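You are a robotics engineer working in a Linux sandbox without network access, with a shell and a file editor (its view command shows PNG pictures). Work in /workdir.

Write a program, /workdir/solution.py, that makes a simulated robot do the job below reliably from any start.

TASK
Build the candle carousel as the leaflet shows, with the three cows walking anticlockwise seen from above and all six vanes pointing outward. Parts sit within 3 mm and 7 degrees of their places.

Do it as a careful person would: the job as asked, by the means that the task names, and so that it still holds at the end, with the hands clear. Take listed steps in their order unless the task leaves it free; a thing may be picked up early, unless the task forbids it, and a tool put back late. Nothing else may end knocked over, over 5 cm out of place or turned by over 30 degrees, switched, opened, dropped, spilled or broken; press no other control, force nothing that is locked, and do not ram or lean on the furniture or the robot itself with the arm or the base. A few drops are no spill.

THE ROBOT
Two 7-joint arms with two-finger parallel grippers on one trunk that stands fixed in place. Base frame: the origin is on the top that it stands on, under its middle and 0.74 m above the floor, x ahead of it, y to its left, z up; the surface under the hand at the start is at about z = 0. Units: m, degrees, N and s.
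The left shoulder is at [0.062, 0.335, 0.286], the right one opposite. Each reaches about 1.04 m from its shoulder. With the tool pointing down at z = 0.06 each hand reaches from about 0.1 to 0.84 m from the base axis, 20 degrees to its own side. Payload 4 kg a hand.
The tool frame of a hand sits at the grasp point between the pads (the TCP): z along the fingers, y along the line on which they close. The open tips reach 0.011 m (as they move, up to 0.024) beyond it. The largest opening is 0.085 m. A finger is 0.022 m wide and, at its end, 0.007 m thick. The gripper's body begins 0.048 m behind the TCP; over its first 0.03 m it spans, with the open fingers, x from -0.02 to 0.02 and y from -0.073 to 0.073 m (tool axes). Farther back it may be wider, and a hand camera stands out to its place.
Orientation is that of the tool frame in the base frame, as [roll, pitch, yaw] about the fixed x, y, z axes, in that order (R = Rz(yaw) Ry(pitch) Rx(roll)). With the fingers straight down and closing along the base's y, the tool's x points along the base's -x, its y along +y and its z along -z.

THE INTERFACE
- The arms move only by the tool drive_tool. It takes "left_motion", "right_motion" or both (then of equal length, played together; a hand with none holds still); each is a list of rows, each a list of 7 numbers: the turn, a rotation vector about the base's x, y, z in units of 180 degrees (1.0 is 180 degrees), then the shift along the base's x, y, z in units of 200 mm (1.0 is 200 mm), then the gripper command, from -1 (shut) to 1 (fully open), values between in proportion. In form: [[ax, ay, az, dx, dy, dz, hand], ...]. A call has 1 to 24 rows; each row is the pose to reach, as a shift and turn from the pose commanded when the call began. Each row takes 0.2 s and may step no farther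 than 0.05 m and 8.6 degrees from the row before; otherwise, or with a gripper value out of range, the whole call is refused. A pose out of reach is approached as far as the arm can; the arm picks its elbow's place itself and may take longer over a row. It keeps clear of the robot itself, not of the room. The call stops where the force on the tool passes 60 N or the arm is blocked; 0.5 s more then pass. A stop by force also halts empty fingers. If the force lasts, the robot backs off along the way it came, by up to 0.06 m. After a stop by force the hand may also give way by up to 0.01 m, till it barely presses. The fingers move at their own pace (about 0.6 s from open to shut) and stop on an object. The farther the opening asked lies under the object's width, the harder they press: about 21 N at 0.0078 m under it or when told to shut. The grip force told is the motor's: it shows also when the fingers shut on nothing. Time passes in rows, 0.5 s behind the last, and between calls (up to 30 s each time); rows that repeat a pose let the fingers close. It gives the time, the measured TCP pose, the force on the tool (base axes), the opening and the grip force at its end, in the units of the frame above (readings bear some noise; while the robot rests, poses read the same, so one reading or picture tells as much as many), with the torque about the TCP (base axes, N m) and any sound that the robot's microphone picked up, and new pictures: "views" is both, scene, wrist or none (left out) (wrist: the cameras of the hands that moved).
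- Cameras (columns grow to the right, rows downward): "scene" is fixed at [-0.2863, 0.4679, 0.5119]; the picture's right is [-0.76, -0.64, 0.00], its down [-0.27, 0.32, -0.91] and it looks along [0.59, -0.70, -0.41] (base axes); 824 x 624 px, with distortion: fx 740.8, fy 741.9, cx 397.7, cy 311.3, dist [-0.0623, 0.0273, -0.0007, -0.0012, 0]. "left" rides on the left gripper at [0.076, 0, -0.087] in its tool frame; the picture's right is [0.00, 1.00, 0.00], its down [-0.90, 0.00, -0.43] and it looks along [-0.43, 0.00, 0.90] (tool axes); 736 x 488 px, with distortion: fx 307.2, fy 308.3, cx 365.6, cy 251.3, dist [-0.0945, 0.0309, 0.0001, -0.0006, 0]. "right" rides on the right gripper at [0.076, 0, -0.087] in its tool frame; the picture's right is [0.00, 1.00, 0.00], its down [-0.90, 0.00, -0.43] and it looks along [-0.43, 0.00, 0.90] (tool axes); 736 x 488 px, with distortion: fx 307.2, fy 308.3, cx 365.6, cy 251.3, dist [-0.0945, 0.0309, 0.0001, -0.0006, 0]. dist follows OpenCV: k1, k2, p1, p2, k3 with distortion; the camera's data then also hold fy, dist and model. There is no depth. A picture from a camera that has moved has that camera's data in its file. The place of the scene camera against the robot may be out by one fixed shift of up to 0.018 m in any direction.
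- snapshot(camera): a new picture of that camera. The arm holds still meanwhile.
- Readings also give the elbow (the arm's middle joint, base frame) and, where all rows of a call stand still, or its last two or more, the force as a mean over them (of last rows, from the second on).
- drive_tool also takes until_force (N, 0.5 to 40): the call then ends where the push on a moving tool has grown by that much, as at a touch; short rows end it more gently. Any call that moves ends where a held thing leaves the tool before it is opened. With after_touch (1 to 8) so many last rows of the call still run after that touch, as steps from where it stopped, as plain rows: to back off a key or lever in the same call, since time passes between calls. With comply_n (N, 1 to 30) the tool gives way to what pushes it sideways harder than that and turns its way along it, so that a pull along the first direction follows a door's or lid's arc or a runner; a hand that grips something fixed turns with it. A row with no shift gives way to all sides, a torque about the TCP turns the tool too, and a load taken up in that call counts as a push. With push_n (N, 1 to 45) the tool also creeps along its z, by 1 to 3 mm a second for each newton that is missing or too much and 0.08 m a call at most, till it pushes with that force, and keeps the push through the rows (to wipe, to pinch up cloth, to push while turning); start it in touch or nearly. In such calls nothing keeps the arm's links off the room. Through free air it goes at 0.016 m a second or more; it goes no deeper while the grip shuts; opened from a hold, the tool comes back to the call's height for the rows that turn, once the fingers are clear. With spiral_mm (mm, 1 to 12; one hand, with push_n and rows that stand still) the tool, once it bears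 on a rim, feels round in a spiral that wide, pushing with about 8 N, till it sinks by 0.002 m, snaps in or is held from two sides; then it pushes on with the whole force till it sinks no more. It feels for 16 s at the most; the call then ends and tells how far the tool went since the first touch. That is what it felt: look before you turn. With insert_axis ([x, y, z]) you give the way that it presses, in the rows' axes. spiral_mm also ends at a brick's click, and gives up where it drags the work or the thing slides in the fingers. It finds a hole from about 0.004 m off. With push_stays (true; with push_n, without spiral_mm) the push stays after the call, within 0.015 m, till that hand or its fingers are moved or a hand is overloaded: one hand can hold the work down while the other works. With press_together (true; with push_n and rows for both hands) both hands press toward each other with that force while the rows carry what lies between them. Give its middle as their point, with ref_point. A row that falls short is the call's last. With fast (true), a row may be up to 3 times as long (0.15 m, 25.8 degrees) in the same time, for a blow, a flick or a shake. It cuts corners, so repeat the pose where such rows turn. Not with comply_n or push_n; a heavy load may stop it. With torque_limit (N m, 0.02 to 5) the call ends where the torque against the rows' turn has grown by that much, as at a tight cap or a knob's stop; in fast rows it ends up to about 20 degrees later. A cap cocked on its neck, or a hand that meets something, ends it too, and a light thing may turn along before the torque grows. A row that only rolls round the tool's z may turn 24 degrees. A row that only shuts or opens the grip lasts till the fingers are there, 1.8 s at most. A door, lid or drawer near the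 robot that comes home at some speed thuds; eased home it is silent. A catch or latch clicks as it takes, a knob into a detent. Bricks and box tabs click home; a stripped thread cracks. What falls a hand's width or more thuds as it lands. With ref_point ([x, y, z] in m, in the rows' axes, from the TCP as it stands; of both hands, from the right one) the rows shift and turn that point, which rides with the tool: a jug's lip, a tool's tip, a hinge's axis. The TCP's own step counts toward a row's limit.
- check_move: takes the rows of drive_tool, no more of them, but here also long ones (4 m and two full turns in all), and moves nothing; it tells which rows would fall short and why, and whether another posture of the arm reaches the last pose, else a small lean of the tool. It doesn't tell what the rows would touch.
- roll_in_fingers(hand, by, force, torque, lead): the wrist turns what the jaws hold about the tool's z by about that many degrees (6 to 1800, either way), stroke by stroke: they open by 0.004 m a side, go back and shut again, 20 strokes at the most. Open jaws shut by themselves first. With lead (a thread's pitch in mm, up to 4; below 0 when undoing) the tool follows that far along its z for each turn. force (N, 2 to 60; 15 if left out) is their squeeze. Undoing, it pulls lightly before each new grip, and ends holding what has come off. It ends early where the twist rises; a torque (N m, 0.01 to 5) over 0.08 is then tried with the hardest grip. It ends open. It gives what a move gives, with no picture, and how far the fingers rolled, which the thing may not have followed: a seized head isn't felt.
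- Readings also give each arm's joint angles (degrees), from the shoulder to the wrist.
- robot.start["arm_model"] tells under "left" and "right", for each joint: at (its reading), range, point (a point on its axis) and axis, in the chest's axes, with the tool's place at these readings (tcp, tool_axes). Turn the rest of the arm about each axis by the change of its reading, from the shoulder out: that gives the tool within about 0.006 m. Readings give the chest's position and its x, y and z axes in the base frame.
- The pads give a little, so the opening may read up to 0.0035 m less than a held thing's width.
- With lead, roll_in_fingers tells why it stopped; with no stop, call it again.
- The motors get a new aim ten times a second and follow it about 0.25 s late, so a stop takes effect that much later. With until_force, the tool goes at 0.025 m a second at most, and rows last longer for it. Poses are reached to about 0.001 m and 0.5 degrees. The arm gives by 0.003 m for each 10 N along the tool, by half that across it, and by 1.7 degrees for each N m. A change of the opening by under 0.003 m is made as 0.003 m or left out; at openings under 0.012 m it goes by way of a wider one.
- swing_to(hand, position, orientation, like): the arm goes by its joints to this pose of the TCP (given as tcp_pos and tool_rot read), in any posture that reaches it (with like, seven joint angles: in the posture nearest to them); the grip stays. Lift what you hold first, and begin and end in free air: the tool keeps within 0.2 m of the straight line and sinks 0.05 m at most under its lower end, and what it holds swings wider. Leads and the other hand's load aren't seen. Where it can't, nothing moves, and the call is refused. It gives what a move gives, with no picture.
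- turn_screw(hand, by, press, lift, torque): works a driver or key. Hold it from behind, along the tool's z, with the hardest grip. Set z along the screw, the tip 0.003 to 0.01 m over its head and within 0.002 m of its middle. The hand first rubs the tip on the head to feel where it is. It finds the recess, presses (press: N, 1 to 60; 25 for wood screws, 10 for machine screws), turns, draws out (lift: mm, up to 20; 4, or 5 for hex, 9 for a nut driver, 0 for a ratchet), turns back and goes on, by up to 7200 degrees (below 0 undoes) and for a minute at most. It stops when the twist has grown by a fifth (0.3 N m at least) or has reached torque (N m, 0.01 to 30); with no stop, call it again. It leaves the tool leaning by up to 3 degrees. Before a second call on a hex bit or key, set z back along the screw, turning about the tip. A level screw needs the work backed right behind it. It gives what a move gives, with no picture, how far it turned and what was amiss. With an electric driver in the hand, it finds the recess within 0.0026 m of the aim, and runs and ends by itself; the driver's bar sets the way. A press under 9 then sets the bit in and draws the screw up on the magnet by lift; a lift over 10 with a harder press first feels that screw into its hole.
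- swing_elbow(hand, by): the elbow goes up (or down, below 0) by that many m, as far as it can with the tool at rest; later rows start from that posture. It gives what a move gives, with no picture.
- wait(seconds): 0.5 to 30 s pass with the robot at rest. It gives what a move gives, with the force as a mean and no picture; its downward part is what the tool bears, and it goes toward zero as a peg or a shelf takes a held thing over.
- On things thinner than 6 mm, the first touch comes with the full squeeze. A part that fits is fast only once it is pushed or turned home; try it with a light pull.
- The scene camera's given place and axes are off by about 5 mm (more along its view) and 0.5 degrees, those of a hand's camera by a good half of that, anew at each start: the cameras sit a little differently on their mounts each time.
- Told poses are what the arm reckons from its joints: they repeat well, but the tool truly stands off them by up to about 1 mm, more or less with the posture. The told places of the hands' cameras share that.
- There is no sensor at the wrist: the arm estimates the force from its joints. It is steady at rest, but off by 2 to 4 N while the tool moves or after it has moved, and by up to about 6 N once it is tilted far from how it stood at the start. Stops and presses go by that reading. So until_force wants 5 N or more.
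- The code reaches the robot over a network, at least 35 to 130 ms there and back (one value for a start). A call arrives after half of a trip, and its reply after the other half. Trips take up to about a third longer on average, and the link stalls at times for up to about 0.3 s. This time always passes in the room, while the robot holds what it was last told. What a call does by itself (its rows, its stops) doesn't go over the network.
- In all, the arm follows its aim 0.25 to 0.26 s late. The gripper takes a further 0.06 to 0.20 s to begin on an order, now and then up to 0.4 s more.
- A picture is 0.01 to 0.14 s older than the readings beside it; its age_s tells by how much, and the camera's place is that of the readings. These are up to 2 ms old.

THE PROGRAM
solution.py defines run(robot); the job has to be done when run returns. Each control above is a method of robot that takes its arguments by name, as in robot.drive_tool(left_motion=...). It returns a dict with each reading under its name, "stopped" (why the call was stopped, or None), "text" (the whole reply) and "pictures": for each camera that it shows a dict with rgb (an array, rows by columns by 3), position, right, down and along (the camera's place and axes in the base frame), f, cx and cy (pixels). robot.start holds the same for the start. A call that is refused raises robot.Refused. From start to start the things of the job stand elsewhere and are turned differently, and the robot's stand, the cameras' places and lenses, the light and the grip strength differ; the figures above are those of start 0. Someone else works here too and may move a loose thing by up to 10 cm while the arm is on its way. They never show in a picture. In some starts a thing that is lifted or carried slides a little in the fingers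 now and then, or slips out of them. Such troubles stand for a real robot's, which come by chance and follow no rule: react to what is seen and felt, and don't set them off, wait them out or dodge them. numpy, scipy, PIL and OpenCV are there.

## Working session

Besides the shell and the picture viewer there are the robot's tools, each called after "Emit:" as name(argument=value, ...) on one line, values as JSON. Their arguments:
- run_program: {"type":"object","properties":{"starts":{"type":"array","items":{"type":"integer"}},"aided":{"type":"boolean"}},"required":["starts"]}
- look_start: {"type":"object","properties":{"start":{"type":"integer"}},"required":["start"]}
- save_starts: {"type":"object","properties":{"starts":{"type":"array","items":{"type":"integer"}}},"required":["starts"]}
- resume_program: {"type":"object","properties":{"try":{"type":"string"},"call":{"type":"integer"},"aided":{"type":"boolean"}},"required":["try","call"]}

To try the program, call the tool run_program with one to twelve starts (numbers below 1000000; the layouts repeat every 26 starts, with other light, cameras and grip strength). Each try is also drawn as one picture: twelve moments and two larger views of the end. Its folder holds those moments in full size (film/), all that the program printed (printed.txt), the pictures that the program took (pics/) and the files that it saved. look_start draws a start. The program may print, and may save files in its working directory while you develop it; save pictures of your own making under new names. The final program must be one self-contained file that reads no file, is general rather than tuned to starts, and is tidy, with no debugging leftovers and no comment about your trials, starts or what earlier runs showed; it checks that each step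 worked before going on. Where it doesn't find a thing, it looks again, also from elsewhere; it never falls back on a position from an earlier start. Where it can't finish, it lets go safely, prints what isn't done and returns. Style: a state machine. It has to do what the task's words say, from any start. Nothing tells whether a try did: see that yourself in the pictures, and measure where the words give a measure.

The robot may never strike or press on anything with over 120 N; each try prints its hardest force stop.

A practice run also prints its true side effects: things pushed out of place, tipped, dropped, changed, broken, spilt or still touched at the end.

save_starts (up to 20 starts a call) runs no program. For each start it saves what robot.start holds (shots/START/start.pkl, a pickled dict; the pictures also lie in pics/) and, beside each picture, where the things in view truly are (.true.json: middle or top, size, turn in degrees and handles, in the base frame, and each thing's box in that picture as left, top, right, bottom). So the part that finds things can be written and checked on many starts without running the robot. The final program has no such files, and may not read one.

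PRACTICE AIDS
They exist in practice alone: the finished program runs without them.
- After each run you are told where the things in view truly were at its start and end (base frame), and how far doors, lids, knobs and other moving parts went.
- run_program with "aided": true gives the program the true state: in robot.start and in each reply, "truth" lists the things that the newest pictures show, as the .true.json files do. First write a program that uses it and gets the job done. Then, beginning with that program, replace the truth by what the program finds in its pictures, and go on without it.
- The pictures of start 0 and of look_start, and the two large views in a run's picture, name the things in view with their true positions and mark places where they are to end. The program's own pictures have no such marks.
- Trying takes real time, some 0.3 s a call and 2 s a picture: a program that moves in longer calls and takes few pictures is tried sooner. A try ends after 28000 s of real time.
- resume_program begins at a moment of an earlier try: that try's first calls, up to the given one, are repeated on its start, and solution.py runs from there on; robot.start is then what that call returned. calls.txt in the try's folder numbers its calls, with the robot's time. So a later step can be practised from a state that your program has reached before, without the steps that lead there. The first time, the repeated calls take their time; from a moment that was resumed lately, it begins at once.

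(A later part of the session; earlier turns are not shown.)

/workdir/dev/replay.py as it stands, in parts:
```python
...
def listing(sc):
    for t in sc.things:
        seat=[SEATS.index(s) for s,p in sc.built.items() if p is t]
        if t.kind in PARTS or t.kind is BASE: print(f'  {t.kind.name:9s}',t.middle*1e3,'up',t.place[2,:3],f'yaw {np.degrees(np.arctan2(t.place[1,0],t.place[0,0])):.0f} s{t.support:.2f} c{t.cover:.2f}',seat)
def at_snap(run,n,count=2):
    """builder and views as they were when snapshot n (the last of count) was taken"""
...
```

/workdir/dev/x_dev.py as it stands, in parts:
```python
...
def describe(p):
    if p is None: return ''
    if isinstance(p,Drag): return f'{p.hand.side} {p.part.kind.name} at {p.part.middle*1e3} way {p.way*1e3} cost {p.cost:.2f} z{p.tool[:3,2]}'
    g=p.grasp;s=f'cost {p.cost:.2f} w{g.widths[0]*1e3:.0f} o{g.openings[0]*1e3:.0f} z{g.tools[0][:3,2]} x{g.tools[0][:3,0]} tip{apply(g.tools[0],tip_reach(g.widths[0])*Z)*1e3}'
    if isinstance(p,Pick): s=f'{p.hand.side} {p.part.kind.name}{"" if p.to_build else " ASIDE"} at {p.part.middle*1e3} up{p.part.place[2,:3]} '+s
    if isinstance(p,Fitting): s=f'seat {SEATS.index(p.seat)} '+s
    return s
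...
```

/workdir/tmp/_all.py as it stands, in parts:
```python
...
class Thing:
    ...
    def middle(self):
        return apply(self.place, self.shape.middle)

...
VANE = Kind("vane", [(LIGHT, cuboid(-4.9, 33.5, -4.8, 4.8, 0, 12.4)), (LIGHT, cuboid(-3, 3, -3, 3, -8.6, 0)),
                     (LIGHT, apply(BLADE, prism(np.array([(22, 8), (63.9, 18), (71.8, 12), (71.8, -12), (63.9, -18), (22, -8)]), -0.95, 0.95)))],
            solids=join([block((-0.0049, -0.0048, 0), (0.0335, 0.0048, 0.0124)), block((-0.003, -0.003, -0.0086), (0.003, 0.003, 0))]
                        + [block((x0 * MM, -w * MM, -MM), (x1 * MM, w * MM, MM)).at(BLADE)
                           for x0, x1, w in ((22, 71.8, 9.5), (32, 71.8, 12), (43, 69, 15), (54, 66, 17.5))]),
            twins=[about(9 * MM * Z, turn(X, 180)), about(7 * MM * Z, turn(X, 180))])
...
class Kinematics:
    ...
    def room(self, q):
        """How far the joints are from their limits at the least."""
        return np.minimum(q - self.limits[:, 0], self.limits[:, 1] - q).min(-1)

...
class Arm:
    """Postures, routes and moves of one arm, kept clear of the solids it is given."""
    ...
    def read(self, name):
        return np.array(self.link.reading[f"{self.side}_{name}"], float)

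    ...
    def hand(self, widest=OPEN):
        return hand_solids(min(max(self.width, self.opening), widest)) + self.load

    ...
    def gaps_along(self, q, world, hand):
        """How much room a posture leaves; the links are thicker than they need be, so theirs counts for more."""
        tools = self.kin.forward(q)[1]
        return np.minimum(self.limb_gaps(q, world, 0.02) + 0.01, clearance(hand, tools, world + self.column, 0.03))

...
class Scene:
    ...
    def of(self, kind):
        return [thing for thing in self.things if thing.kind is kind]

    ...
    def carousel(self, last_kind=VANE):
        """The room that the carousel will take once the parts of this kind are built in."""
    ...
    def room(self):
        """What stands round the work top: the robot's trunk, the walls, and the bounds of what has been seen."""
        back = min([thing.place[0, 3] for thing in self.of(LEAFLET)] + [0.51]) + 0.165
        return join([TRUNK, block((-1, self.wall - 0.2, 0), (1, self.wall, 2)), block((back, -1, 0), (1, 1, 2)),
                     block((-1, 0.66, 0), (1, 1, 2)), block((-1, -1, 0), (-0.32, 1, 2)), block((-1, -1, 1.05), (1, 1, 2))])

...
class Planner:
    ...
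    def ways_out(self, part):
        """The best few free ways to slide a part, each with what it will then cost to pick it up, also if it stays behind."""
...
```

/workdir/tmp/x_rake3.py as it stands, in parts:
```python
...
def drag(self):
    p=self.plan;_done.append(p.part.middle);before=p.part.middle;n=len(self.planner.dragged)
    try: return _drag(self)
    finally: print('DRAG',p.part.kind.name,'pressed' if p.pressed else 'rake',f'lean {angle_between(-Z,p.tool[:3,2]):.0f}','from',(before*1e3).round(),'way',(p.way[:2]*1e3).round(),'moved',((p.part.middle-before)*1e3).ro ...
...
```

Emit:
run_program(starts=[134,56,30,4,108,82,160,186,125,86,94,42])

```text
start 134: the program ran to its end; ended at 1081 s after 552 calls; force stops 0; side effects: mill vane is still touched; picture: runs/025_start134/film.png
truly, at the start (base frame, m): carousel base middle [0.232, -0.13, 0.009], turned -90.0 degrees; carousel platter middle [0.171, 0.128, 0.083], turned 139.0 degrees; wooden cow middle [0.131, -0.234, 0.007], turned -51.0 degrees; wooden cow middle [0.152, -0.278, 0.02], turned -28.0 degrees; wooden cow middle [0.307, -0.236, 0.007], turned 78.0 degrees; carousel pillar middle [0.39, -0.344, 0.082], turned -100.0 degrees; carousel candle middle [0.237, -0.367, 0.045], turned -91.0 degrees; carousel pillar middle [0.38, -0.4, 0.082], turned -100.0 degrees; carousel candle middle [0.297, -0.369, 0.045], turned -91.0 degrees; carousel crossbar middle [0.303, 0.14, 0.006], turned -107.0 degrees; carousel hub middle [0.081, -0.143, 0.013], turned -141.0 degrees; carousel vane middle [0.413, 0.152, 0.01], turned 164.0 degrees; carousel vane middle [0.304, 0.139, 0.017], turned 0.0 degrees; carousel vane middle [0.33, 0.097, 0.023], turned -17.0 degrees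; carousel vane middle [0.394, -0.096, 0.029], turned 0.0 degrees; carousel vane middle [0.302, -0.033, 0.01], turned -12.0 degrees
truly, at the end (base frame, m): carousel base middle [0.232, -0.13, 0.009], turned -90.0 degrees; carousel platter middle [0.171, 0.128, 0.083], turned 139.0 degrees; wooden cow middle [0.131, -0.234, 0.007], turned -51.0 degrees; wooden cow middle [0.152, -0.278, 0.02], turned -28.0 degrees; wooden cow middle [0.307, -0.236, 0.007], turned 78.0 degrees; carousel pillar middle [0.232, -0.061, 0.076], turned 48.0 degrees; carousel candle middle [0.301, -0.13, 0.039], turned 179.0 degrees; carousel pillar middle [0.232, -0.199, 0.076], turned -72.0 degrees; carousel candle middle [0.163, -0.13, 0.039], turned 180.0 degrees; carousel hub middle [0.081, -0.143, 0.013], turned -141.0 degrees; carousel vane middle [0.413, 0.152, 0.01], turned 164.0 degrees; carousel vane middle [0.302, -0.033, 0.01], turned -12.0 degrees; carousel vane middle [0.27, -0.43, 0.1], turned -29.0 degrees; cow holder middle [0.268, -0.328, 0.012], turned -91.0 degrees; pillar holder middle [0.385, -0.372, 0.012], turned -100.0 degrees; vane holder middle [0.38, -0.065, 0.012], turned -90.0 degrees
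DRAG vane rake lean 32 from [ 212. -446.    8.] way [55.  0.] moved [ 43. -15.   3.] 
Setback: the right hand shut to 10 mm instead of 15.
DRAG vane rake lean 18 from [ 255. -461.    7.] way [42. 35.] moved [ 4.  6. 10.] NOT DONE
Setback: the left hand shut to 0 mm instead of 10.
Setback: the right hand shut to 0 mm instead of 10.
DRAG vane rake lean 18 from [ 257. -458.    8.] way [15. 26.] moved [15. 28.  3.] 
PICKED at 1080.5 picks 12
built 4 troubles 3 calls 550 real 1373 MB 293

start 56: the program ran to its end; ended at 611 s after 330 calls; force stops 0; side effects: mill vane is still touched; picture: runs/025_start56/film.png
truly, at the start (base frame, m): carousel base middle [0.232, -0.13, 0.009], turned -90.0 degrees; carousel platter middle [0.171, 0.128, 0.083], turned 139.0 degrees; wooden cow middle [0.13, -0.234, 0.007], turned -51.0 degrees; wooden cow middle [0.152, -0.278, 0.02], turned -28.0 degrees; wooden cow middle [0.307, -0.236, 0.007], turned 78.0 degrees; carousel pillar middle [0.39, -0.344, 0.082], turned -100.0 degrees; carousel candle middle [0.237, -0.367, 0.045], turned -91.0 degrees; carousel pillar middle [0.38, -0.4, 0.082], turned -100.0 degrees; carousel candle middle [0.297, -0.369, 0.045], turned -91.0 degrees; carousel crossbar middle [0.303, 0.14, 0.006], turned -107.0 degrees; carousel hub middle [0.08, -0.143, 0.013], turned -141.0 degrees; carousel vane middle [0.413, 0.151, 0.01], turned 164.0 degrees; carousel vane middle [0.304, 0.139, 0.017], turned -1.0 degrees; carousel vane middle [0.33, 0.097, 0.023], turned -17.0 degrees; carousel vane middle [0.393, -0.097, 0.029], turned 0.0 degrees; carousel vane middle [0.302, -0.034, 0.01], turned -12.0 degrees
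truly, at the end (base frame, m): carousel base middle [0.232, -0.13, 0.009], turned -90.0 degrees; carousel platter middle [0.171, 0.128, 0.083], turned 139.0 degrees; wooden cow middle [0.13, -0.234, 0.007], turned -51.0 degrees; wooden cow middle [0.152, -0.278, 0.02], turned -28.0 degrees; wooden cow middle [0.307, -0.236, 0.007], turned 78.0 degrees; carousel pillar middle [0.232, -0.061, 0.076], turned -10.0 degrees; carousel candle middle [0.163, -0.13, 0.039], turned 179.0 degrees; carousel pillar middle [0.232, -0.199, 0.076], turned 49.0 degrees; carousel candle middle [0.301, -0.13, 0.039], turned 29.0 degrees; carousel crossbar middle [0.303, 0.14, 0.006], turned -107.0 degrees; carousel hub middle [0.08, -0.143, 0.013], turned -141.0 degrees; carousel vane middle [0.304, 0.139, 0.017], turned -1.0 degrees; carousel vane middle [0.33, 0.097, 0.023], turned -17.0 degrees; carousel vane middle [0.393, -0.097, 0.029], turned 0.0 degrees; carousel vane middle [0.302, -0.034, 0.01], turned -12.0 degrees; carousel vane middle [0.229, -0.408, 0.059], turned 3.0 degrees
DRAG vane rake lean 32 from [ 213. -445.    7.] way [89. 32.] moved [88. 33.  1.] 
Setback: the vane is not where it was expected.
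PICKED at 610.7 picks 6
built 4 troubles 1 calls 330 real 909 MB 294

start 30: the program ran to its end; ended at 578 s after 309 calls; force stops 0; side effects: none; picture: runs/025_start30/film.png
truly, at the start (base frame, m): carousel base middle [0.232, -0.13, 0.009], turned -90.0 degrees; carousel platter middle [0.171, 0.128, 0.083], turned 139.0 degrees; wooden cow middle [0.13, -0.234, 0.007], turned -51.0 degrees; wooden cow middle [0.152, -0.278, 0.02], turned -28.0 degrees; wooden cow middle [0.307, -0.236, 0.007], turned 78.0 degrees; carousel pillar middle [0.39, -0.344, 0.082], turned -100.0 degrees; carousel candle middle [0.237, -0.367, 0.045], turned -91.0 degrees; carousel pillar middle [0.38, -0.4, 0.082], turned -100.0 degrees; carousel candle middle [0.297, -0.369, 0.045], turned -91.0 degrees; carousel crossbar middle [0.303, 0.14, 0.006], turned -107.0 degrees; carousel hub middle [0.08, -0.143, 0.013], turned -141.0 degrees; carousel vane middle [0.413, 0.151, 0.01], turned 164.0 degrees; carousel vane middle [0.304, 0.139, 0.017], turned -1.0 degrees; carousel vane middle [0.33, 0.097, 0.023], turned -17.0 degrees; carousel vane middle [0.393, -0.097, 0.029], turned 0.0 degrees; carousel vane middle [0.302, -0.034, 0.01], turned -12.0 degrees
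truly, at the end (base frame, m): carousel base middle [0.232, -0.13, 0.009], turned -90.0 degrees; carousel platter middle [0.171, 0.128, 0.083], turned 139.0 degrees; wooden cow middle [0.13, -0.234, 0.007], turned -51.0 degrees; wooden cow middle [0.152, -0.278, 0.02], turned -28.0 degrees; wooden cow middle [0.307, -0.236, 0.007], turned 78.0 degrees; carousel pillar middle [0.232, -0.061, 0.076], turned 78.0 degrees; carousel candle middle [0.163, -0.13, 0.039], turned 149.0 degrees; carousel pillar middle [0.232, -0.199, 0.076], turned -14.0 degrees; carousel candle middle [0.301, -0.13, 0.039], turned -60.0 degrees; carousel crossbar middle [0.303, 0.14, 0.006], turned -107.0 degrees; carousel hub middle [0.08, -0.143, 0.013], turned -141.0 degrees; carousel vane middle [0.413, 0.151, 0.01], turned 164.0 degrees; carousel vane middle [0.304, 0.139, 0.017], turned -1.0 degrees; carousel vane middle [0.33, 0.097, 0.023], turned -17.0 degrees; carousel vane middle [0.393, -0.097, 0.029], turned 0.0 degrees; carousel vane middle [0.302, -0.034, 0.01], turned -12.0 degrees
DRAG vane rake lean 32 from [ 212. -445.    8.] way [89. 32.] moved [88. 33.  1.] 
Setback: the vane is not where it was expected.
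NO PLAN
built 4 troubles 1 calls 309 real 989 MB 294

start 4: the program ran to its end; ended at 767 s after 379 calls; force stops 0; side effects: mill vane is still touched; picture: runs/025_start4/film.png
truly, at the start (base frame, m): carousel base middle [0.232, -0.13, 0.009], turned -90.0 degrees; carousel platter middle [0.171, 0.128, 0.083], turned 139.0 degrees; wooden cow middle [0.13, -0.234, 0.007], turned -51.0 degrees; wooden cow middle [0.152, -0.278, 0.02], turned -28.0 degrees; wooden cow middle [0.307, -0.236, 0.007], turned 78.0 degrees; carousel pillar middle [0.39, -0.344, 0.082], turned -100.0 degrees; carousel candle middle [0.237, -0.367, 0.045], turned -91.0 degrees; carousel pillar middle [0.38, -0.4, 0.082], turned -100.0 degrees; carousel candle middle [0.297, -0.369, 0.045], turned -91.0 degrees; carousel crossbar middle [0.303, 0.14, 0.006], turned -107.0 degrees; carousel hub middle [0.08, -0.143, 0.013], turned -141.0 degrees; carousel vane middle [0.413, 0.151, 0.01], turned 164.0 degrees; carousel vane middle [0.304, 0.139, 0.017], turned -1.0 degrees; carousel vane middle [0.33, 0.097, 0.023], turned -17.0 degrees; carousel vane middle [0.393, -0.097, 0.029], turned 0.0 degrees; carousel vane middle [0.302, -0.034, 0.01], turned -12.0 degrees
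truly, at the end (base frame, m): carousel base middle [0.232, -0.13, 0.009], turned -90.0 degrees; carousel platter middle [0.171, 0.128, 0.083], turned 139.0 degrees; wooden cow middle [0.13, -0.234, 0.007], turned -51.0 degrees; wooden cow middle [0.152, -0.278, 0.02], turned -28.0 degrees; wooden cow middle [0.307, -0.236, 0.007], turned 78.0 degrees; carousel pillar middle [0.232, -0.061, 0.076], turned 47.0 degrees; carousel candle middle [0.163, -0.13, 0.039], turned 179.0 degrees; carousel pillar middle [0.232, -0.199, 0.076], turned -40.0 degrees; carousel candle middle [0.301, -0.13, 0.039], turned 29.0 degrees; carousel crossbar middle [0.303, 0.14, 0.006], turned -107.0 degrees; carousel hub middle [0.08, -0.143, 0.013], turned -141.0 degrees; carousel vane middle [0.304, 0.139, 0.017], turned -1.0 degrees; carousel vane middle [0.33, 0.097, 0.023], turned -17.0 degrees; carousel vane middle [0.393, -0.097, 0.029], turned 0.0 degrees; carousel vane middle [0.302, -0.034, 0.01], turned -12.0 degrees; carousel vane middle [0.212, -0.445, 0.036], turned -26.0 degrees
DRAG vane rake lean 32 from [ 212. -445.    8.] way [52. 19.] moved [0. 0. 0.] NOT DONE
Setback: the right arm has no free way.
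Setback: the right hand shut to 10 mm instead of 15.
PICKED at 766.6 picks 8
built 4 troubles 2 calls 379 real 1222 MB 294

start 108: the program ran to its end; ended at 471 s after 272 calls; force stops 0; side effects: mill vane is still touched; picture: runs/025_start108/film.png
truly, at the start (base frame, m): carousel base middle [0.232, -0.13, 0.009], turned -90.0 degrees; carousel platter middle [0.171, 0.128, 0.083], turned 139.0 degrees; wooden cow middle [0.13, -0.234, 0.007], turned -51.0 degrees; wooden cow middle [0.152, -0.278, 0.02], turned -28.0 degrees; wooden cow middle [0.307, -0.236, 0.007], turned 78.0 degrees; carousel pillar middle [0.39, -0.344, 0.082], turned -100.0 degrees; carousel pillar middle [0.38, -0.4, 0.082], turned -100.0 degrees; carousel candle middle [0.297, -0.369, 0.045], turned -91.0 degrees; carousel crossbar middle [0.303, 0.14, 0.006], turned -107.0 degrees; carousel hub middle [0.08, -0.143, 0.013], turned -141.0 degrees; carousel vane middle [0.413, 0.151, 0.01], turned 164.0 degrees; carousel vane middle [0.304, 0.139, 0.017], turned -1.0 degrees; carousel vane middle [0.33, 0.097, 0.023], turned -17.0 degrees; carousel vane middle [0.393, -0.097, 0.029], turned 0.0 degrees; carousel vane middle [0.302, -0.034, 0.01], turned -12.0 degrees; carousel vane middle [0.212, -0.444, 0.007], turned -24.0 degrees
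truly, at the end (base frame, m): carousel base middle [0.232, -0.13, 0.009], turned -90.0 degrees; carousel platter middle [0.171, 0.128, 0.083], turned 139.0 degrees; wooden cow middle [0.13, -0.234, 0.007], turned -51.0 degrees; wooden cow middle [0.152, -0.278, 0.02], turned -28.0 degrees; wooden cow middle [0.307, -0.236, 0.007], turned 78.0 degrees; carousel pillar middle [0.232, -0.061, 0.076], turned -100.0 degrees; carousel candle middle [0.163, -0.13, 0.039], turned 150.0 degrees; carousel pillar middle [0.232, -0.199, 0.076], turned 51.0 degrees; carousel candle middle [0.301, -0.13, 0.039], turned -32.0 degrees; carousel crossbar middle [0.303, 0.14, 0.006], turned -107.0 degrees; carousel hub middle [0.021, -0.093, 0.013], turned -142.0 degrees; carousel vane middle [0.413, 0.151, 0.01], turned 164.0 degrees; carousel vane middle [0.304, 0.139, 0.017], turned -1.0 degrees; carousel vane middle [0.33, 0.097, 0.023], turned -17.0 degrees; carousel vane middle [0.393, -0.097, 0.029], turned 0.0 degrees; carousel vane middle [0.302, -0.034, 0.01], turned -12.0 degrees
DRAG vane rake lean 32 from [ 213. -444.    7.] way [52. 19.] moved [34. 32. 12.] 
PICKED at 471.3 picks 7
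built 4 troubles 0 calls 272 real 708 MB 293

start 82: the program ran to its end; ended at 509 s after 297 calls; force stops 0; side effects: mill vane is still touched; picture: runs/025_start82/film.png
truly, at the start (base frame, m): carousel base middle [0.232, -0.13, 0.009], turned -90.0 degrees; carousel platter middle [0.171, 0.128, 0.083], turned 139.0 degrees; wooden cow middle [0.13, -0.234, 0.007], turned -51.0 degrees; wooden cow middle [0.152, -0.278, 0.02], turned -28.0 degrees; wooden cow middle [0.307, -0.236, 0.007], turned 78.0 degrees; carousel pillar middle [0.39, -0.344, 0.082], turned -100.0 degrees; carousel candle middle [0.237, -0.367, 0.045], turned -91.0 degrees; carousel pillar middle [0.38, -0.4, 0.082], turned -100.0 degrees; carousel candle middle [0.297, -0.369, 0.045], turned -91.0 degrees; carousel crossbar middle [0.303, 0.14, 0.006], turned -107.0 degrees; carousel hub middle [0.08, -0.143, 0.013], turned -141.0 degrees; carousel vane middle [0.413, 0.151, 0.01], turned 164.0 degrees; carousel vane middle [0.304, 0.139, 0.017], turned -1.0 degrees; carousel vane middle [0.33, 0.097, 0.023], turned -17.0 degrees; carousel vane middle [0.393, -0.097, 0.029], turned 0.0 degrees; carousel vane middle [0.302, -0.034, 0.01], turned -12.0 degrees
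truly, at the end (base frame, m): carousel base middle [0.232, -0.13, 0.009], turned -90.0 degrees; carousel platter middle [0.171, 0.128, 0.083], turned 139.0 degrees; wooden cow middle [0.13, -0.234, 0.007], turned -51.0 degrees; wooden cow middle [0.152, -0.278, 0.02], turned -28.0 degrees; wooden cow middle [0.307, -0.236, 0.007], turned 78.0 degrees; carousel pillar middle [0.232, -0.061, 0.076], turned -9.0 degrees; carousel candle middle [0.163, -0.13, 0.039], turned 149.0 degrees; carousel pillar middle [0.232, -0.199, 0.076], turned -11.0 degrees; carousel candle middle [0.301, -0.13, 0.039], turned -32.0 degrees; carousel crossbar middle [0.303, 0.14, 0.006], turned -107.0 degrees; carousel hub middle [0.08, -0.143, 0.013], turned -141.0 degrees; carousel vane middle [0.413, 0.151, 0.01], turned 164.0 degrees; carousel vane middle [0.304, 0.139, 0.017], turned -1.0 degrees; carousel vane middle [0.33, 0.097, 0.023], turned -17.0 degrees; carousel vane middle [0.393, -0.097, 0.029], turned 0.0 degrees; carousel vane middle [0.302, -0.034, 0.01], turned -12.0 degrees
DRAG vane rake lean 32 from [ 213. -445.    7.] way [15. 26.] moved [11. 30.  2.] 
PICKED at 509.2 picks 6
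built 4 troubles 0 calls 297 real 941 MB 293

start 160: the program ran to its end; ended at 395 s after 244 calls; force stops 0; side effects: none; picture: runs/025_start160/film.png
truly, at the start (base frame, m): carousel base middle [0.232, -0.13, 0.009], turned -90.0 degrees; carousel platter middle [0.171, 0.128, 0.083], turned 139.0 degrees; wooden cow middle [0.13, -0.234, 0.007], turned -51.0 degrees; wooden cow middle [0.152, -0.278, 0.02], turned -28.0 degrees; wooden cow middle [0.307, -0.236, 0.007], turned 78.0 degrees; carousel pillar middle [0.39, -0.344, 0.082], turned -100.0 degrees; carousel candle middle [0.237, -0.367, 0.045], turned -91.0 degrees; carousel pillar middle [0.38, -0.4, 0.082], turned -100.0 degrees; carousel candle middle [0.297, -0.369, 0.045], turned -91.0 degrees; carousel crossbar middle [0.303, 0.14, 0.006], turned -107.0 degrees; carousel hub middle [0.08, -0.143, 0.013], turned -141.0 degrees; carousel vane middle [0.413, 0.151, 0.01], turned 164.0 degrees; carousel vane middle [0.304, 0.139, 0.017], turned -1.0 degrees; carousel vane middle [0.33, 0.097, 0.023], turned -17.0 degrees; carousel vane middle [0.393, -0.097, 0.029], turned 0.0 degrees; carousel vane middle [0.302, -0.034, 0.01], turned -12.0 degrees
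truly, at the end (base frame, m): carousel base middle [0.232, -0.13, 0.009], turned -90.0 degrees; carousel platter middle [0.171, 0.128, 0.083], turned 139.0 degrees; wooden cow middle [0.13, -0.234, 0.007], turned -51.0 degrees; wooden cow middle [0.152, -0.278, 0.02], turned -28.0 degrees; wooden cow middle [0.307, -0.236, 0.007], turned 78.0 degrees; carousel pillar middle [0.232, -0.061, 0.076], turned 49.0 degrees; carousel candle middle [0.301, -0.13, 0.039], turned -15.0 degrees; carousel pillar middle [0.232, -0.199, 0.076], turned -132.0 degrees; carousel candle middle [0.163, -0.13, 0.039], turned 178.0 degrees; carousel crossbar middle [0.303, 0.14, 0.006], turned -107.0 degrees; carousel hub middle [0.08, -0.143, 0.013], turned -141.0 degrees; carousel vane middle [0.413, 0.151, 0.01], turned 164.0 degrees; carousel vane middle [0.304, 0.139, 0.017], turned -1.0 degrees; carousel vane middle [0.393, -0.097, 0.029], turned 0.0 degrees; carousel vane middle [0.302, -0.034, 0.01], turned -12.0 degrees; carousel vane middle [0.212, -0.444, 0.007], turned -24.0 degrees
NO PLAN
built 4 troubles 0 calls 244 real 841 MB 294

start 186: the program ran to its end; ended at 526 s after 302 calls; force stops 0; side effects: mill vane is still touched; picture: runs/025_start186/film.png
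truly, at the start (base frame, m): carousel base middle [0.232, -0.13, 0.009], turned -90.0 degrees; carousel platter middle [0.171, 0.128, 0.083], turned 139.0 degrees; wooden cow middle [0.13, -0.234, 0.007], turned -51.0 degrees; wooden cow middle [0.152, -0.278, 0.02], turned -28.0 degrees; wooden cow middle [0.307, -0.236, 0.007], turned 78.0 degrees; carousel pillar middle [0.39, -0.344, 0.082], turned -100.0 degrees; carousel candle middle [0.237, -0.367, 0.045], turned -91.0 degrees; carousel pillar middle [0.38, -0.4, 0.082], turned -100.0 degrees; carousel candle middle [0.297, -0.369, 0.045], turned -91.0 degrees; carousel crossbar middle [0.303, 0.14, 0.006], turned -107.0 degrees; carousel hub middle [0.08, -0.143, 0.013], turned -141.0 degrees; carousel vane middle [0.413, 0.151, 0.01], turned 164.0 degrees; carousel vane middle [0.304, 0.139, 0.017], turned -1.0 degrees; carousel vane middle [0.33, 0.097, 0.023], turned -17.0 degrees; carousel vane middle [0.393, -0.097, 0.029], turned 0.0 degrees; carousel vane middle [0.302, -0.034, 0.01], turned -12.0 degrees
truly, at the end (base frame, m): carousel base middle [0.232, -0.13, 0.009], turned -90.0 degrees; carousel platter middle [0.171, 0.128, 0.083], turned 139.0 degrees; wooden cow middle [0.13, -0.234, 0.007], turned -51.0 degrees; wooden cow middle [0.152, -0.278, 0.02], turned -28.0 degrees; wooden cow middle [0.307, -0.236, 0.007], turned 78.0 degrees; carousel pillar middle [0.232, -0.061, 0.076], turned 80.0 degrees; carousel candle middle [0.163, -0.13, 0.039], turned -92.0 degrees; carousel pillar middle [0.232, -0.199, 0.076], turned -71.0 degrees; carousel candle middle [0.301, -0.13, 0.039], turned -152.0 degrees; carousel hub middle [0.08, -0.143, 0.013], turned -141.0 degrees; carousel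 vane middle [0.393, -0.097, 0.029], turned 0.0 degrees; carousel vane middle [0.302, -0.034, 0.01], turned -12.0 degrees; carousel vane middle [0.268, -0.451, 0.036], turned -39.0 degrees; cow holder middle [0.268, -0.328, 0.012], turned -91.0 degrees; pillar holder middle [0.385, -0.372, 0.012], turned -100.0 degrees; vane holder middle [0.38, -0.065, 0.012], turned -90.0 degrees
DRAG vane rake lean 32 from [ 212. -445.    7.] way [55.  0.] moved [ 43. -17.   2.] 
DRAG vane rake lean 18 from [ 255. -462.    9.] way [23. 19.] moved [16. 14.  2.] 
PICKED at 526.4 picks 8
built 4 troubles 0 calls 302 real 863 MB 294

start 125: the program ran to its end; ended at 1082 s after 663 calls; force stops 0; side effects: none; picture: runs/025_start125/film.png
truly, at the start (base frame, m): carousel base middle [0.282, -0.08, 0.009], turned -90.0 degrees; carousel platter middle [0.184, 0.087, 0.093], turned -71.0 degrees; wooden cow middle [0.228, -0.255, 0.02], turned 22.0 degrees; wooden cow middle [0.256, -0.322, 0.02], turned 28.0 degrees; wooden cow middle [0.451, -0.371, 0.02], turned -171.0 degrees; carousel pillar middle [0.454, -0.265, 0.082], turned -95.0 degrees; carousel candle middle [0.307, -0.314, 0.045], turned -88.0 degrees; carousel pillar middle [0.45, -0.321, 0.082], turned -95.0 degrees; carousel candle middle [0.367, -0.311, 0.045], turned -88.0 degrees; carousel crossbar middle [0.321, 0.142, 0.006], turned -94.0 degrees; carousel hub middle [0.13, -0.06, 0.013], turned -176.0 degrees; carousel vane middle [0.383, 0.239, 0.007], turned 168.0 degrees; carousel vane middle [0.401, 0.174, 0.01], turned 11.0 degrees; carousel vane middle [0.362, -0.156, 0.009], turned -141.0 degrees; carousel vane middle [0.484, 0.232, 0.01], turned 86.0 degrees; carousel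 vane middle [0.184, -0.192, 0.01], turned -176.0 degrees
truly, at the end (base frame, m): carousel base middle [0.282, -0.08, 0.009], turned -90.0 degrees; carousel platter middle [0.282, -0.08, 0.087], turned -89.0 degrees; wooden cow middle [0.299, -0.106, 0.044], turned 31.0 degrees; wooden cow middle [0.251, -0.081, 0.044], turned -90.0 degrees; wooden cow middle [0.296, -0.052, 0.044], turned 151.0 degrees; carousel pillar middle [0.282, -0.011, 0.076], turned 84.0 degrees; carousel candle middle [0.213, -0.08, 0.039], turned -118.0 degrees; carousel pillar middle [0.282, -0.149, 0.076], turned -36.0 degrees; carousel candle middle [0.367, -0.311, 0.045], turned -88.0 degrees; carousel crossbar middle [0.321, 0.142, 0.006], turned -94.0 degrees; carousel hub middle [0.13, -0.06, 0.013], turned -176.0 degrees; carousel vane middle [0.383, 0.239, 0.007], turned 168.0 degrees; carousel vane middle [0.401, 0.174, 0.01], turned 11.0 degrees; carousel vane middle [0.348, -0.17, 0.009], turned -140.0 degrees; carousel vane middle [0.484, 0.232, 0.01], turned 86.0 degrees; carousel vane middle [0.184, -0.192, 0.01], turned -176.0 degrees
DRAG vane pressed lean 0 from [ 362. -155.    9.] way [-19. -16.] moved [ 0. -2.  0.] 
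DRAG vane pressed lean 0 from [ 362. -157.    9.] way [-19. -16.] moved [-15. -12.   0.] 
Setback: the pillar is not where it was expected.
12 picks, drags 2
built 7 troubles 1 calls 663 real 1492 MB 304

start 86: the program ran to its end; ended at 794 s after 585 calls; force stops 0; side effects: none; picture: runs/025_start86/film.png
truly, at the start (base frame, m): carousel base middle [0.282, -0.08, 0.009], turned -90.0 degrees; carousel platter middle [0.247, 0.164, 0.081], turned -5.0 degrees; wooden cow middle [0.123, -0.068, 0.02], turned -12.0 degrees; wooden cow middle [0.364, -0.148, 0.02], turned 119.0 degrees; wooden cow middle [0.369, -0.356, 0.02], turned -105.0 degrees; carousel pillar middle [0.429, -0.264, 0.082], turned -86.0 degrees; carousel candle middle [0.265, -0.296, 0.045], turned -90.0 degrees; carousel pillar middle [0.433, -0.32, 0.082], turned -86.0 degrees; carousel candle middle [0.325, -0.296, 0.045], turned -90.0 degrees; carousel crossbar middle [0.398, 0.214, 0.006], turned -170.0 degrees; carousel hub middle [0.131, 0.035, 0.013], turned -172.0 degrees; carousel vane middle [0.444, 0.142, 0.029], turned 0.0 degrees; carousel vane middle [0.375, 0.054, 0.007], turned -113.0 degrees; carousel vane middle [0.356, 0.259, 0.01], turned 8.0 degrees; carousel vane middle [0.392, -0.045, 0.019], turned -36.0 degrees; carousel vane middle [0.136, -0.198, 0.01], turned -149.0 degrees
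truly, at the end (base frame, m): carousel base middle [0.282, -0.08, 0.009], turned -90.0 degrees; carousel platter middle [0.282, -0.08, 0.087], turned -29.0 degrees; wooden cow middle [0.268, -0.107, 0.044], turned -29.0 degrees; wooden cow middle [0.265, -0.054, 0.044], turned -149.0 degrees; wooden cow middle [0.313, -0.078, 0.044], turned 91.0 degrees; carousel pillar middle [0.282, -0.011, 0.076], turned -118.0 degrees; carousel candle middle [0.213, -0.08, 0.039], turned -91.0 degrees; carousel pillar middle [0.282, -0.149, 0.076], turned -26.0 degrees; carousel candle middle [0.351, -0.08, 0.039], turned -59.0 degrees; carousel crossbar middle [0.283, -0.08, 0.139], turned 90.0 degrees; carousel hub middle [0.282, -0.08, 0.167], turned -149.0 degrees; carousel vane middle [0.444, 0.142, 0.029], turned 0.0 degrees; carousel vane middle [0.372, 0.051, 0.007], turned -107.0 degrees; carousel vane middle [0.356, 0.259, 0.01], turned 8.0 degrees; carousel vane middle [0.392, -0.045, 0.019], turned -36.0 degrees; carousel vane middle [0.136, -0.198, 0.01], turned -149.0 degrees
DRAG vane pressed lean 0 from [375.  54.   8.] way [-23.  -9.] moved [-3. -3. -1.] 
DRAG vane pressed lean 0 from [372.  51.   7.] way [-23.  -9.] moved [-1. -2. -1.] 
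12 picks, drags 2
built 10 troubles 0 calls 585 real 1338 MB 293

start 94: the program ran to its end; ended at 231 s after 96 calls; force stops 0; side effects: mill vane is still touched; picture: runs/025_start94/film.png
truly, at the start (base frame, m): carousel base middle [0.282, -0.08, 0.009], turned -90.0 degrees; carousel platter middle [0.277, 0.199, 0.082], turned -3.0 degrees; wooden cow middle [0.244, -0.248, 0.02], turned -90.0 degrees; wooden cow middle [0.307, -0.176, 0.02], turned -155.0 degrees; wooden cow middle [0.428, -0.369, 0.02], turned 17.0 degrees; carousel pillar middle [0.435, -0.239, 0.082], turned -83.0 degrees; carousel candle middle [0.297, -0.298, 0.045], turned -90.0 degrees; carousel pillar middle [0.442, -0.295, 0.082], turned -83.0 degrees; carousel candle middle [0.357, -0.298, 0.045], turned -90.0 degrees; carousel crossbar middle [0.448, 0.222, 0.006], turned -8.0 degrees; carousel hub middle [0.124, -0.065, 0.013], turned -115.0 degrees; carousel vane middle [0.359, 0.178, 0.01], turned 73.0 degrees; carousel vane middle [0.451, 0.196, 0.013], turned -48.0 degrees; carousel vane middle [0.325, -0.003, 0.014], turned -159.0 degrees; carousel vane middle [0.176, -0.137, 0.009], turned 97.0 degrees; carousel vane middle [0.384, -0.12, 0.018], turned 32.0 degrees
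truly, at the end (base frame, m): carousel base middle [0.282, -0.08, 0.009], turned -90.0 degrees; carousel platter middle [0.277, 0.199, 0.082], turned -3.0 degrees; wooden cow middle [0.244, -0.248, 0.02], turned -90.0 degrees; wooden cow middle [0.307, -0.176, 0.02], turned -155.0 degrees; wooden cow middle [0.428, -0.369, 0.02], turned 17.0 degrees; carousel pillar middle [0.435, -0.239, 0.082], turned -83.0 degrees; carousel candle middle [0.297, -0.298, 0.045], turned -90.0 degrees; carousel pillar middle [0.442, -0.295, 0.082], turned -83.0 degrees; carousel candle middle [0.357, -0.298, 0.045], turned -90.0 degrees; carousel crossbar middle [0.448, 0.222, 0.006], turned -8.0 degrees; carousel hub middle [0.124, -0.065, 0.013], turned -115.0 degrees; carousel vane middle [0.359, 0.178, 0.01], turned 73.0 degrees; carousel vane middle [0.451, 0.196, 0.013], turned -48.0 degrees; carousel vane middle [0.146, 0.058, 0.01], turned -120.0 degrees; carousel vane middle [0.176, -0.137, 0.009], turned 97.0 degrees; carousel vane middle [0.394, -0.15, 0.06], turned 15.0 degrees
DRAG vane rake lean 0 from [ 383. -119.   19.] way [-10. -54.] moved [ 12. -32.  -0.] 
PICKED at 230.3 picks 3
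built 0 troubles 0 calls 96 real 402 MB 294

start 42: the program ran to its end; ended at 216 s after 91 calls; force stops 0; side effects: mill vane is still touched; picture: runs/025_start42/film.png
truly, at the start (base frame, m): carousel base middle [0.282, -0.08, 0.009], turned -90.0 degrees; carousel platter middle [0.277, 0.199, 0.082], turned -3.0 degrees; wooden cow middle [0.244, -0.248, 0.02], turned -89.0 degrees; wooden cow middle [0.307, -0.176, 0.02], turned -155.0 degrees; wooden cow middle [0.428, -0.369, 0.02], turned 17.0 degrees; carousel pillar middle [0.436, -0.239, 0.082], turned -83.0 degrees; carousel candle middle [0.297, -0.298, 0.045], turned -90.0 degrees; carousel pillar middle [0.442, -0.295, 0.082], turned -83.0 degrees; carousel candle middle [0.357, -0.298, 0.045], turned -90.0 degrees; carousel crossbar middle [0.448, 0.222, 0.006], turned -8.0 degrees; carousel hub middle [0.124, -0.065, 0.013], turned -115.0 degrees; carousel vane middle [0.359, 0.178, 0.01], turned 73.0 degrees; carousel vane middle [0.451, 0.196, 0.013], turned -48.0 degrees; carousel vane middle [0.325, -0.003, 0.014], turned -159.0 degrees; carousel vane middle [0.176, -0.137, 0.009], turned 98.0 degrees; carousel vane middle [0.384, -0.12, 0.018], turned 32.0 degrees
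truly, at the end (base frame, m): carousel base middle [0.282, -0.08, 0.009], turned -90.0 degrees; carousel platter middle [0.277, 0.199, 0.082], turned -3.0 degrees; wooden cow middle [0.244, -0.248, 0.02], turned -89.0 degrees; wooden cow middle [0.307, -0.176, 0.02], turned -155.0 degrees; wooden cow middle [0.428, -0.369, 0.02], turned 17.0 degrees; carousel pillar middle [0.436, -0.239, 0.082], turned -83.0 degrees; carousel candle middle [0.297, -0.298, 0.045], turned -90.0 degrees; carousel pillar middle [0.442, -0.295, 0.082], turned -83.0 degrees; carousel candle middle [0.357, -0.298, 0.045], turned -90.0 degrees; carousel crossbar middle [0.448, 0.222, 0.006], turned -8.0 degrees; carousel hub middle [0.124, -0.065, 0.013], turned -115.0 degrees; carousel vane middle [0.359, 0.178, 0.01], turned 73.0 degrees; carousel vane middle [0.451, 0.196, 0.013], turned -48.0 degrees; carousel vane middle [0.145, 0.055, 0.01], turned -119.0 degrees; carousel vane middle [0.176, -0.137, 0.009], turned 98.0 degrees; carousel vane middle [0.395, -0.15, 0.061], turned 15.0 degrees
DRAG vane rake lean 0 from [ 385. -120.   18.] way [-10. -54.] moved [ 11. -33.  -3.] 
PICKED at 216.0 picks 3
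built 0 troubles 0 calls 91 real 399 MB 293
```

```bash
cd /workdir; for s in 30 160 134 4; do echo == $s; tail -n 22 runs/025_start$s/log.txt | grep -v "fine\|measure\|ENTER\|INSERT\|RELEASE" | cut -c1-200; done; ls runs/025_start30/state* | tail -3; ls runs/025_start160/snap* | tail -1
```

```text
== 30
[189 326s 529r] CHOOSE 
[189 326s 533r] PICK right candle at [ 296.78 -369.11   44.64] up[-0.  0.  1.] cost 1.63 w14 o28 z[ 0.  0. -1.] x[-0. -1.  0.] tip[ 0.  0. 26.]
[199 346s 549r]   sight candle (-0.3 0.3 0.2 / -0.3 0.2 0.2) s0.75/c0.65 s0.69/c0.73
[203 352s 554r] EXAMINE 
[204 352s 555r] CARRY seat 6 cost 0.69 w14 o28 z[-0.01 -0.02 -1.  ] x[ 0.   -1.    0.02] tip[ 0.06 -0.69 25.79]
[237 386s 795r] DRAG left vane at [ 211.96 -444.76    7.57] way [89.27 32.49  0.  ] cost 13.92 z[-0.37 -0.37 -0.85]
[247 442s 849r]   sight vane (-0.8 0.1 1.0 / -0.2 0.1 0.1) s0.91/c0.98 s0.60/c0.80 s0.52/c0.71
[256 456s 865r]   sight vane (0.0 0.0 0.0 / 0.0 0.0 0.0) s0.44/c0.74 s0.45/c0.91 s0.42/c0.89 s0.45/c0.86
[256 456s 865r] TROUBLE the vane is not where it was expected
[256 456s 865r] RECOVER 
[257 459s 867r] SURVEY 
[309 578s 989r] END 4
== 160
[192 337s 547r] CHOOSE 
[192 337s 550r] PICK left candle at [ 297.07 -369.74   44.14] up[-0.  0.  1.] cost 0.91 w14 o28 z[-0.   -0.26 -0.97] x[ 0.    0.97 -0.26] tip[-0.   -3.11 26.41]
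[197 350s 559r]   sight candle (1.3 -0.9 0.5 / -1.3 -0.2 0.0) s0.82/c0.60 s0.77/c0.73
[201 356s 564r] EXAMINE 
[202 356s 566r] CARRY seat 7 cost 0.49 w14 o28 z[ 0.01 -0.25 -0.97] x[ 0.    0.97 -0.25] tip[-0.62 -3.76 25.6 ]
[244 394s 841r] END 4
== 134
[390 662s 1013r] DRAG left vane at [ 254.79 -460.62    7.14] way [42.13 35.35  0.  ] cost 11.36 z[ 0.   -0.31 -0.95]
[393 684s 1029r]   sight vane (-2.1 -5.3 21.1 / 24.1 16.4 5.7) s0.57/c0.75 s0.53/c0.80 s0.55/c0.86 s0.64/c0.93
[393 684s 1030r] PICK left vane ASIDE at [ 258.69 -454.51   17.14] up[-0.37 -0.37  0.85] cost 0.57 w10 o24 z[ 0.5   0.   -0.87] x[0.87 0.   0.5 ] tip[7.75 0.   3.65]
[397 694s 1039r]   sight vane (1.7 -2.8 -1.1 / -5.4 -1.9 1.1) s0.67/c0.81 s0.64/c0.82 s0.64/c0.85 s0.61/c0.93
[400 700s 1043r] TROUBLE the left hand shut to 0 mm instead of 10
[400 700s 1043r] RECOVER 
[402 702s 1045r] SURVEY 
[455 828s 1153r] PICK right vane ASIDE at [ 257.73 -458.6    14.59] up[-0.38 -0.39  0.84] cost 1.84 w10 o24 z[ 0.  0. -1.] x[-1.  0.  0.] tip[0.25 0.   1.25]
[459 845s 1164r]   REFUSED swing_to {'hand': 'right', 'position': [0.4760413057226907, 0.053142815390084364, 0.6557419624667558], 'like': [38.15496760228309, 0.06551831990152632, 17.619210949663895, 1
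[459 845s 1164r]   REFUSED swing_to {'hand': 'right', 'position': [0.5575382849402319, -0.046753101072287584, 0.758993549129643], 'like': [32.227483801141545, -6.367240840049237, 6.909605474831948, 95
[466 858s 1175r]   sight vane (0.2 1.0 -0.9 / 1.6 -0.2 -0.6) s0.75/c0.97 s0.77/c0.97 s0.77/c0.97
[470 870s 1182r] TROUBLE the right hand shut to 0 mm instead of 10
[470 870s 1182r] RECOVER 
[472 875s 1185r] SURVEY 
[527 1014s 1315r] DRAG left vane at [ 256.52 -457.84    8.24] way [15.   25.98  0.  ] cost 12.52 z[ 0.   -0.31 -0.95]
[533 1052s 1344r]   sight vane (1.1 0.9 -0.4 / -0.7 0.2 0.2) s0.87/c0.97 s0.59/c0.80 s0.58/c0.66
[542 1063s 1355r]   sight vane (2.3 -6.3 -9.9 / -28.3 -23.7 -5.1) s0.73/c0.97 s0.63/c0.67 s0.52/c0.66
[542 1063s 1356r] PICK left vane ASIDE at [ 271.29 -430.27   11.34] up[ 0.15 -0.96  0.24] cost 1.94 w77 o85 z[ 0.    0.87 -0.5 ] x[ 0.   -0.5  -0.87] tip[33.45 -2.07  3.77]
[545 1073s 1364r]   sight vane (-0.7 -0.8 0.9 / 0.5 2.4 3.2) s0.89/c0.95 s0.71/c0.46 s0.62/c0.37
[549 1080s 1372r] EXAMINE 
[550 1080s 1373r] END 4
== 4
[245 413s 920r] DRAG left vane at [ 211.57 -445.26    7.77] way [51.68 18.81  0.  ] cost 13.81 z[-0.37 -0.37 -0.85]
[247 448s 953r] TROUBLE the right arm has no free way
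[247 448s 953r] RECOVER 
[248 458s 959r] SURVEY 
[299 579s 1067r] PICK right vane ASIDE at [ 211.57 -444.36    8.39] up[-0.13 -0.72  0.68] cost 6.46 w15 o29 z[-0.26  0.55 -0.79] x[-0.97 -0.15  0.21] tip[4.84 2.18 3.09]
[306 598s 1081r]   sight vane (0.2 -0.4 0.3 / -0.2 0.7 1.0) s0.89/c0.98 s0.64/c0.98 s0.65/c0.98
[310 610s 1090r] TROUBLE the right hand shut to 10 mm instead of 15
[310 610s 1090r] RECOVER 
[312 616s 1094r] SURVEY 
[365 741s 1199r] PICK left vane ASIDE at [ 211.57 -445.47    6.06] up[-0.26 -0.58  0.77] cost 2.68 w10 o16 z[ 0.26  0.   -0.97] x[0.97 0.   0.26] tip[0.58 0.   4.21]
[370 754s 1209r]   sight vane (2.3 0.8 0.3 / 11.7 4.2 -2.6) s0.71/c0.93 s0.61/c0.94 s0.63/c0.95
[370 754s 1209r] PICK left vane ASIDE at [ 212.49 -448.86    4.52] up[-0.29 -0.43  0.85] cost 5.09 w10 o24 z[ 0.26  0.   -0.97] x[0.97 0.   0.26] tip[0.58 0.   4.21]
[374 760s 1214r]   sight vane (-1.1 1.3 -1.8 / 2.2 -1.8 0.1) s0.76/c0.97 s0.70/c0.98 s0.71/c0.98
[378 767s 1220r] EXAMINE 
[379 767s 1222r] END 4
runs/025_start30/state0203.pkl
runs/025_start30/state0256.pkl
runs/025_start30/state0257.pkl
runs/025_start160/snap0244.pkl
```

```bash
cd /workdir && cat > tmp/t_e.py <<'E'
exec(open('/workdir/dev/replay.py').read())
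import time
b,_=at_snap('025_start160',244,1);sc=b.scene;pl=b.planner
print('wall',sc.wall,[np.degrees(h.joints).round() for h in b.hands]);listing(sc)
ex=sc.carousel();sc.room=lambda:Scene.room(sc)+ex
part=min(sc.of(VANE),key=lambda p:p.middle[1])
W=pl.ways_out(part);print([(round(float(g),1),*(w[:2]*1e3).round().astype(int).tolist()) for g,w in W]);pl.ways_out=lambda p:W
_pf=posture_for;n=collections.Counter()
def posture_for(h,*a):
    r=_pf(h,*a);n[h.side,r is not None]+=1;return r
_route=Arm.route
def route(self,q,world,*a,**k):
    t=time.time();r=_route(self,q,world,*a,**k);print('route',self.side,np.degrees(q).round(),r is not None,self.gaps_along(np.array([self.joints,q]),world,self.hand(0))*1e3,f'{time.time()-t:.0f}s',flush=True);return r
Arm.route=route
print(describe(pl.drag(part)),n)
E
export OPENBLAS_NUM_THREADS=1; timeout 560 python3 tmp/t_e.py
```

```text
wall -0.4969999999999999 [array([ 78.,  38.,  21.,  92., -31.,  63., -43.]), array([  2.,  52.,  19., 121., -48.,  77., -88.])]
  base      [ 232.34 -130.76    9.72] up [0. 0. 1.] yaw -90 s0.00 c0.00 []
  platter   [171.76 129.49  90.4 ] up [-0.13 -0.11  0.99] yaw 48 s0.00 c0.00 []
  pillar    [232.38 -61.7   75.88] up [0. 0. 1.] yaw 152 s0.00 c0.00 [5]
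  pillar    [ 231.99 -199.75   76.16] up [ 0. -0.  1.] yaw -30 s0.00 c0.00 [4]
  hub       [  80.46 -143.63   12.31] up [-0.  0.  1.] yaw -21 s0.00 c0.00 []
  candle    [ 163.68 -130.87   41.37] up [-0.  0.  1.] yaw -90 s0.00 c0.00 []
  candle    [ 301.14 -130.38   38.87] up [ 0.01 -0.    1.  ] yaw 90 s0.00 c0.00 [6]
  crossbar  [303.59 139.89   5.77] up [0. 0. 1.] yaw 73 s0.00 c0.00 []
  cow       [ 130.62 -234.32    6.41] up [-0.    1.   -0.03] yaw -52 s0.00 c0.00 []
  cow       [ 307.4  -235.91    6.59] up [ 0.    1.   -0.04] yaw 77 s0.00 c0.00 []
  cow       [ 151.6  -279.66   20.1 ] up [ 0.01 -0.06  1.  ] yaw -28 s0.00 c0.00 []
  vane      [330.29  96.72  23.7 ] up [-0.07 -0.46  0.88] yaw -17 s0.00 c0.00 []
  vane      [304.82 138.69  17.68] up [ 0.   -0.01  1.  ] yaw -1 s0.00 c0.00 []
  vane      [413.31 151.27   9.98] up [ 0.09 -0.96  0.25] yaw 164 s0.00 c0.00 []
  vane      [ 212.31 -445.13    7.28] up [-0.12 -0.72  0.69] yaw -24 s0.00 c0.00 []
  vane      [393.91 -97.    29.82] up [0. 0. 1.] yaw -0 s0.00 c0.00 []
  vane      [302.44 -33.52   9.67] up [ 0.1  -0.96  0.25] yaw -12 s0.00 c0.00 []
[(9.2, 50, 0), (9.2, 90, 0), (11.8, 47, 17), (12.0, 85, 31), (13.2, -47, 17)]
route left [ 74.  66.  16.  48. -51.  63.  44.] False [-16.22  28.65] 3s
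route left [  74.   66.   16.   48.  -51.   63. -136.] False [-16.22  29.78] 3s
route left [ 74.  66.  16.  48. -51.  63.  44.] False [-16.22  28.65] 3s
route left [  74.   66.   16.   48.  -51.   63. -136.] False [-16.22  29.78] 3s
route left [ 75.  66.  16.  48. -51.  62. -46.] False [-16.22  28.38] 3s
route left [ 75.  66.  16.  48. -51.  62. -46.] False [-16.22  28.38] 3s
route left [  75.   66.   16.   48.  -51.   62. -106.] False [-16.22  27.82] 3s
route left [ 75.  66.  16.  48. -51.  62.  74.] False [-16.22  27.82] 3s
route left [ 75.  66.  16.  49. -51.  62. -76.] False [-16.22  28.06] 3s
route left [ 75.  66.  16.  49. -51.  62. -76.] False [-16.22  28.06] 3s
route left [ 75.  66.  16.  49. -51.  62. -16.] False [-16.22  26.25] 3s
route left [ 75.  66.  16.  49. -51.  62. -16.] False [-16.22  26.25] 3s
 Counter({('right', False): 241, ('left', False): 218, ('left', True): 24})
```

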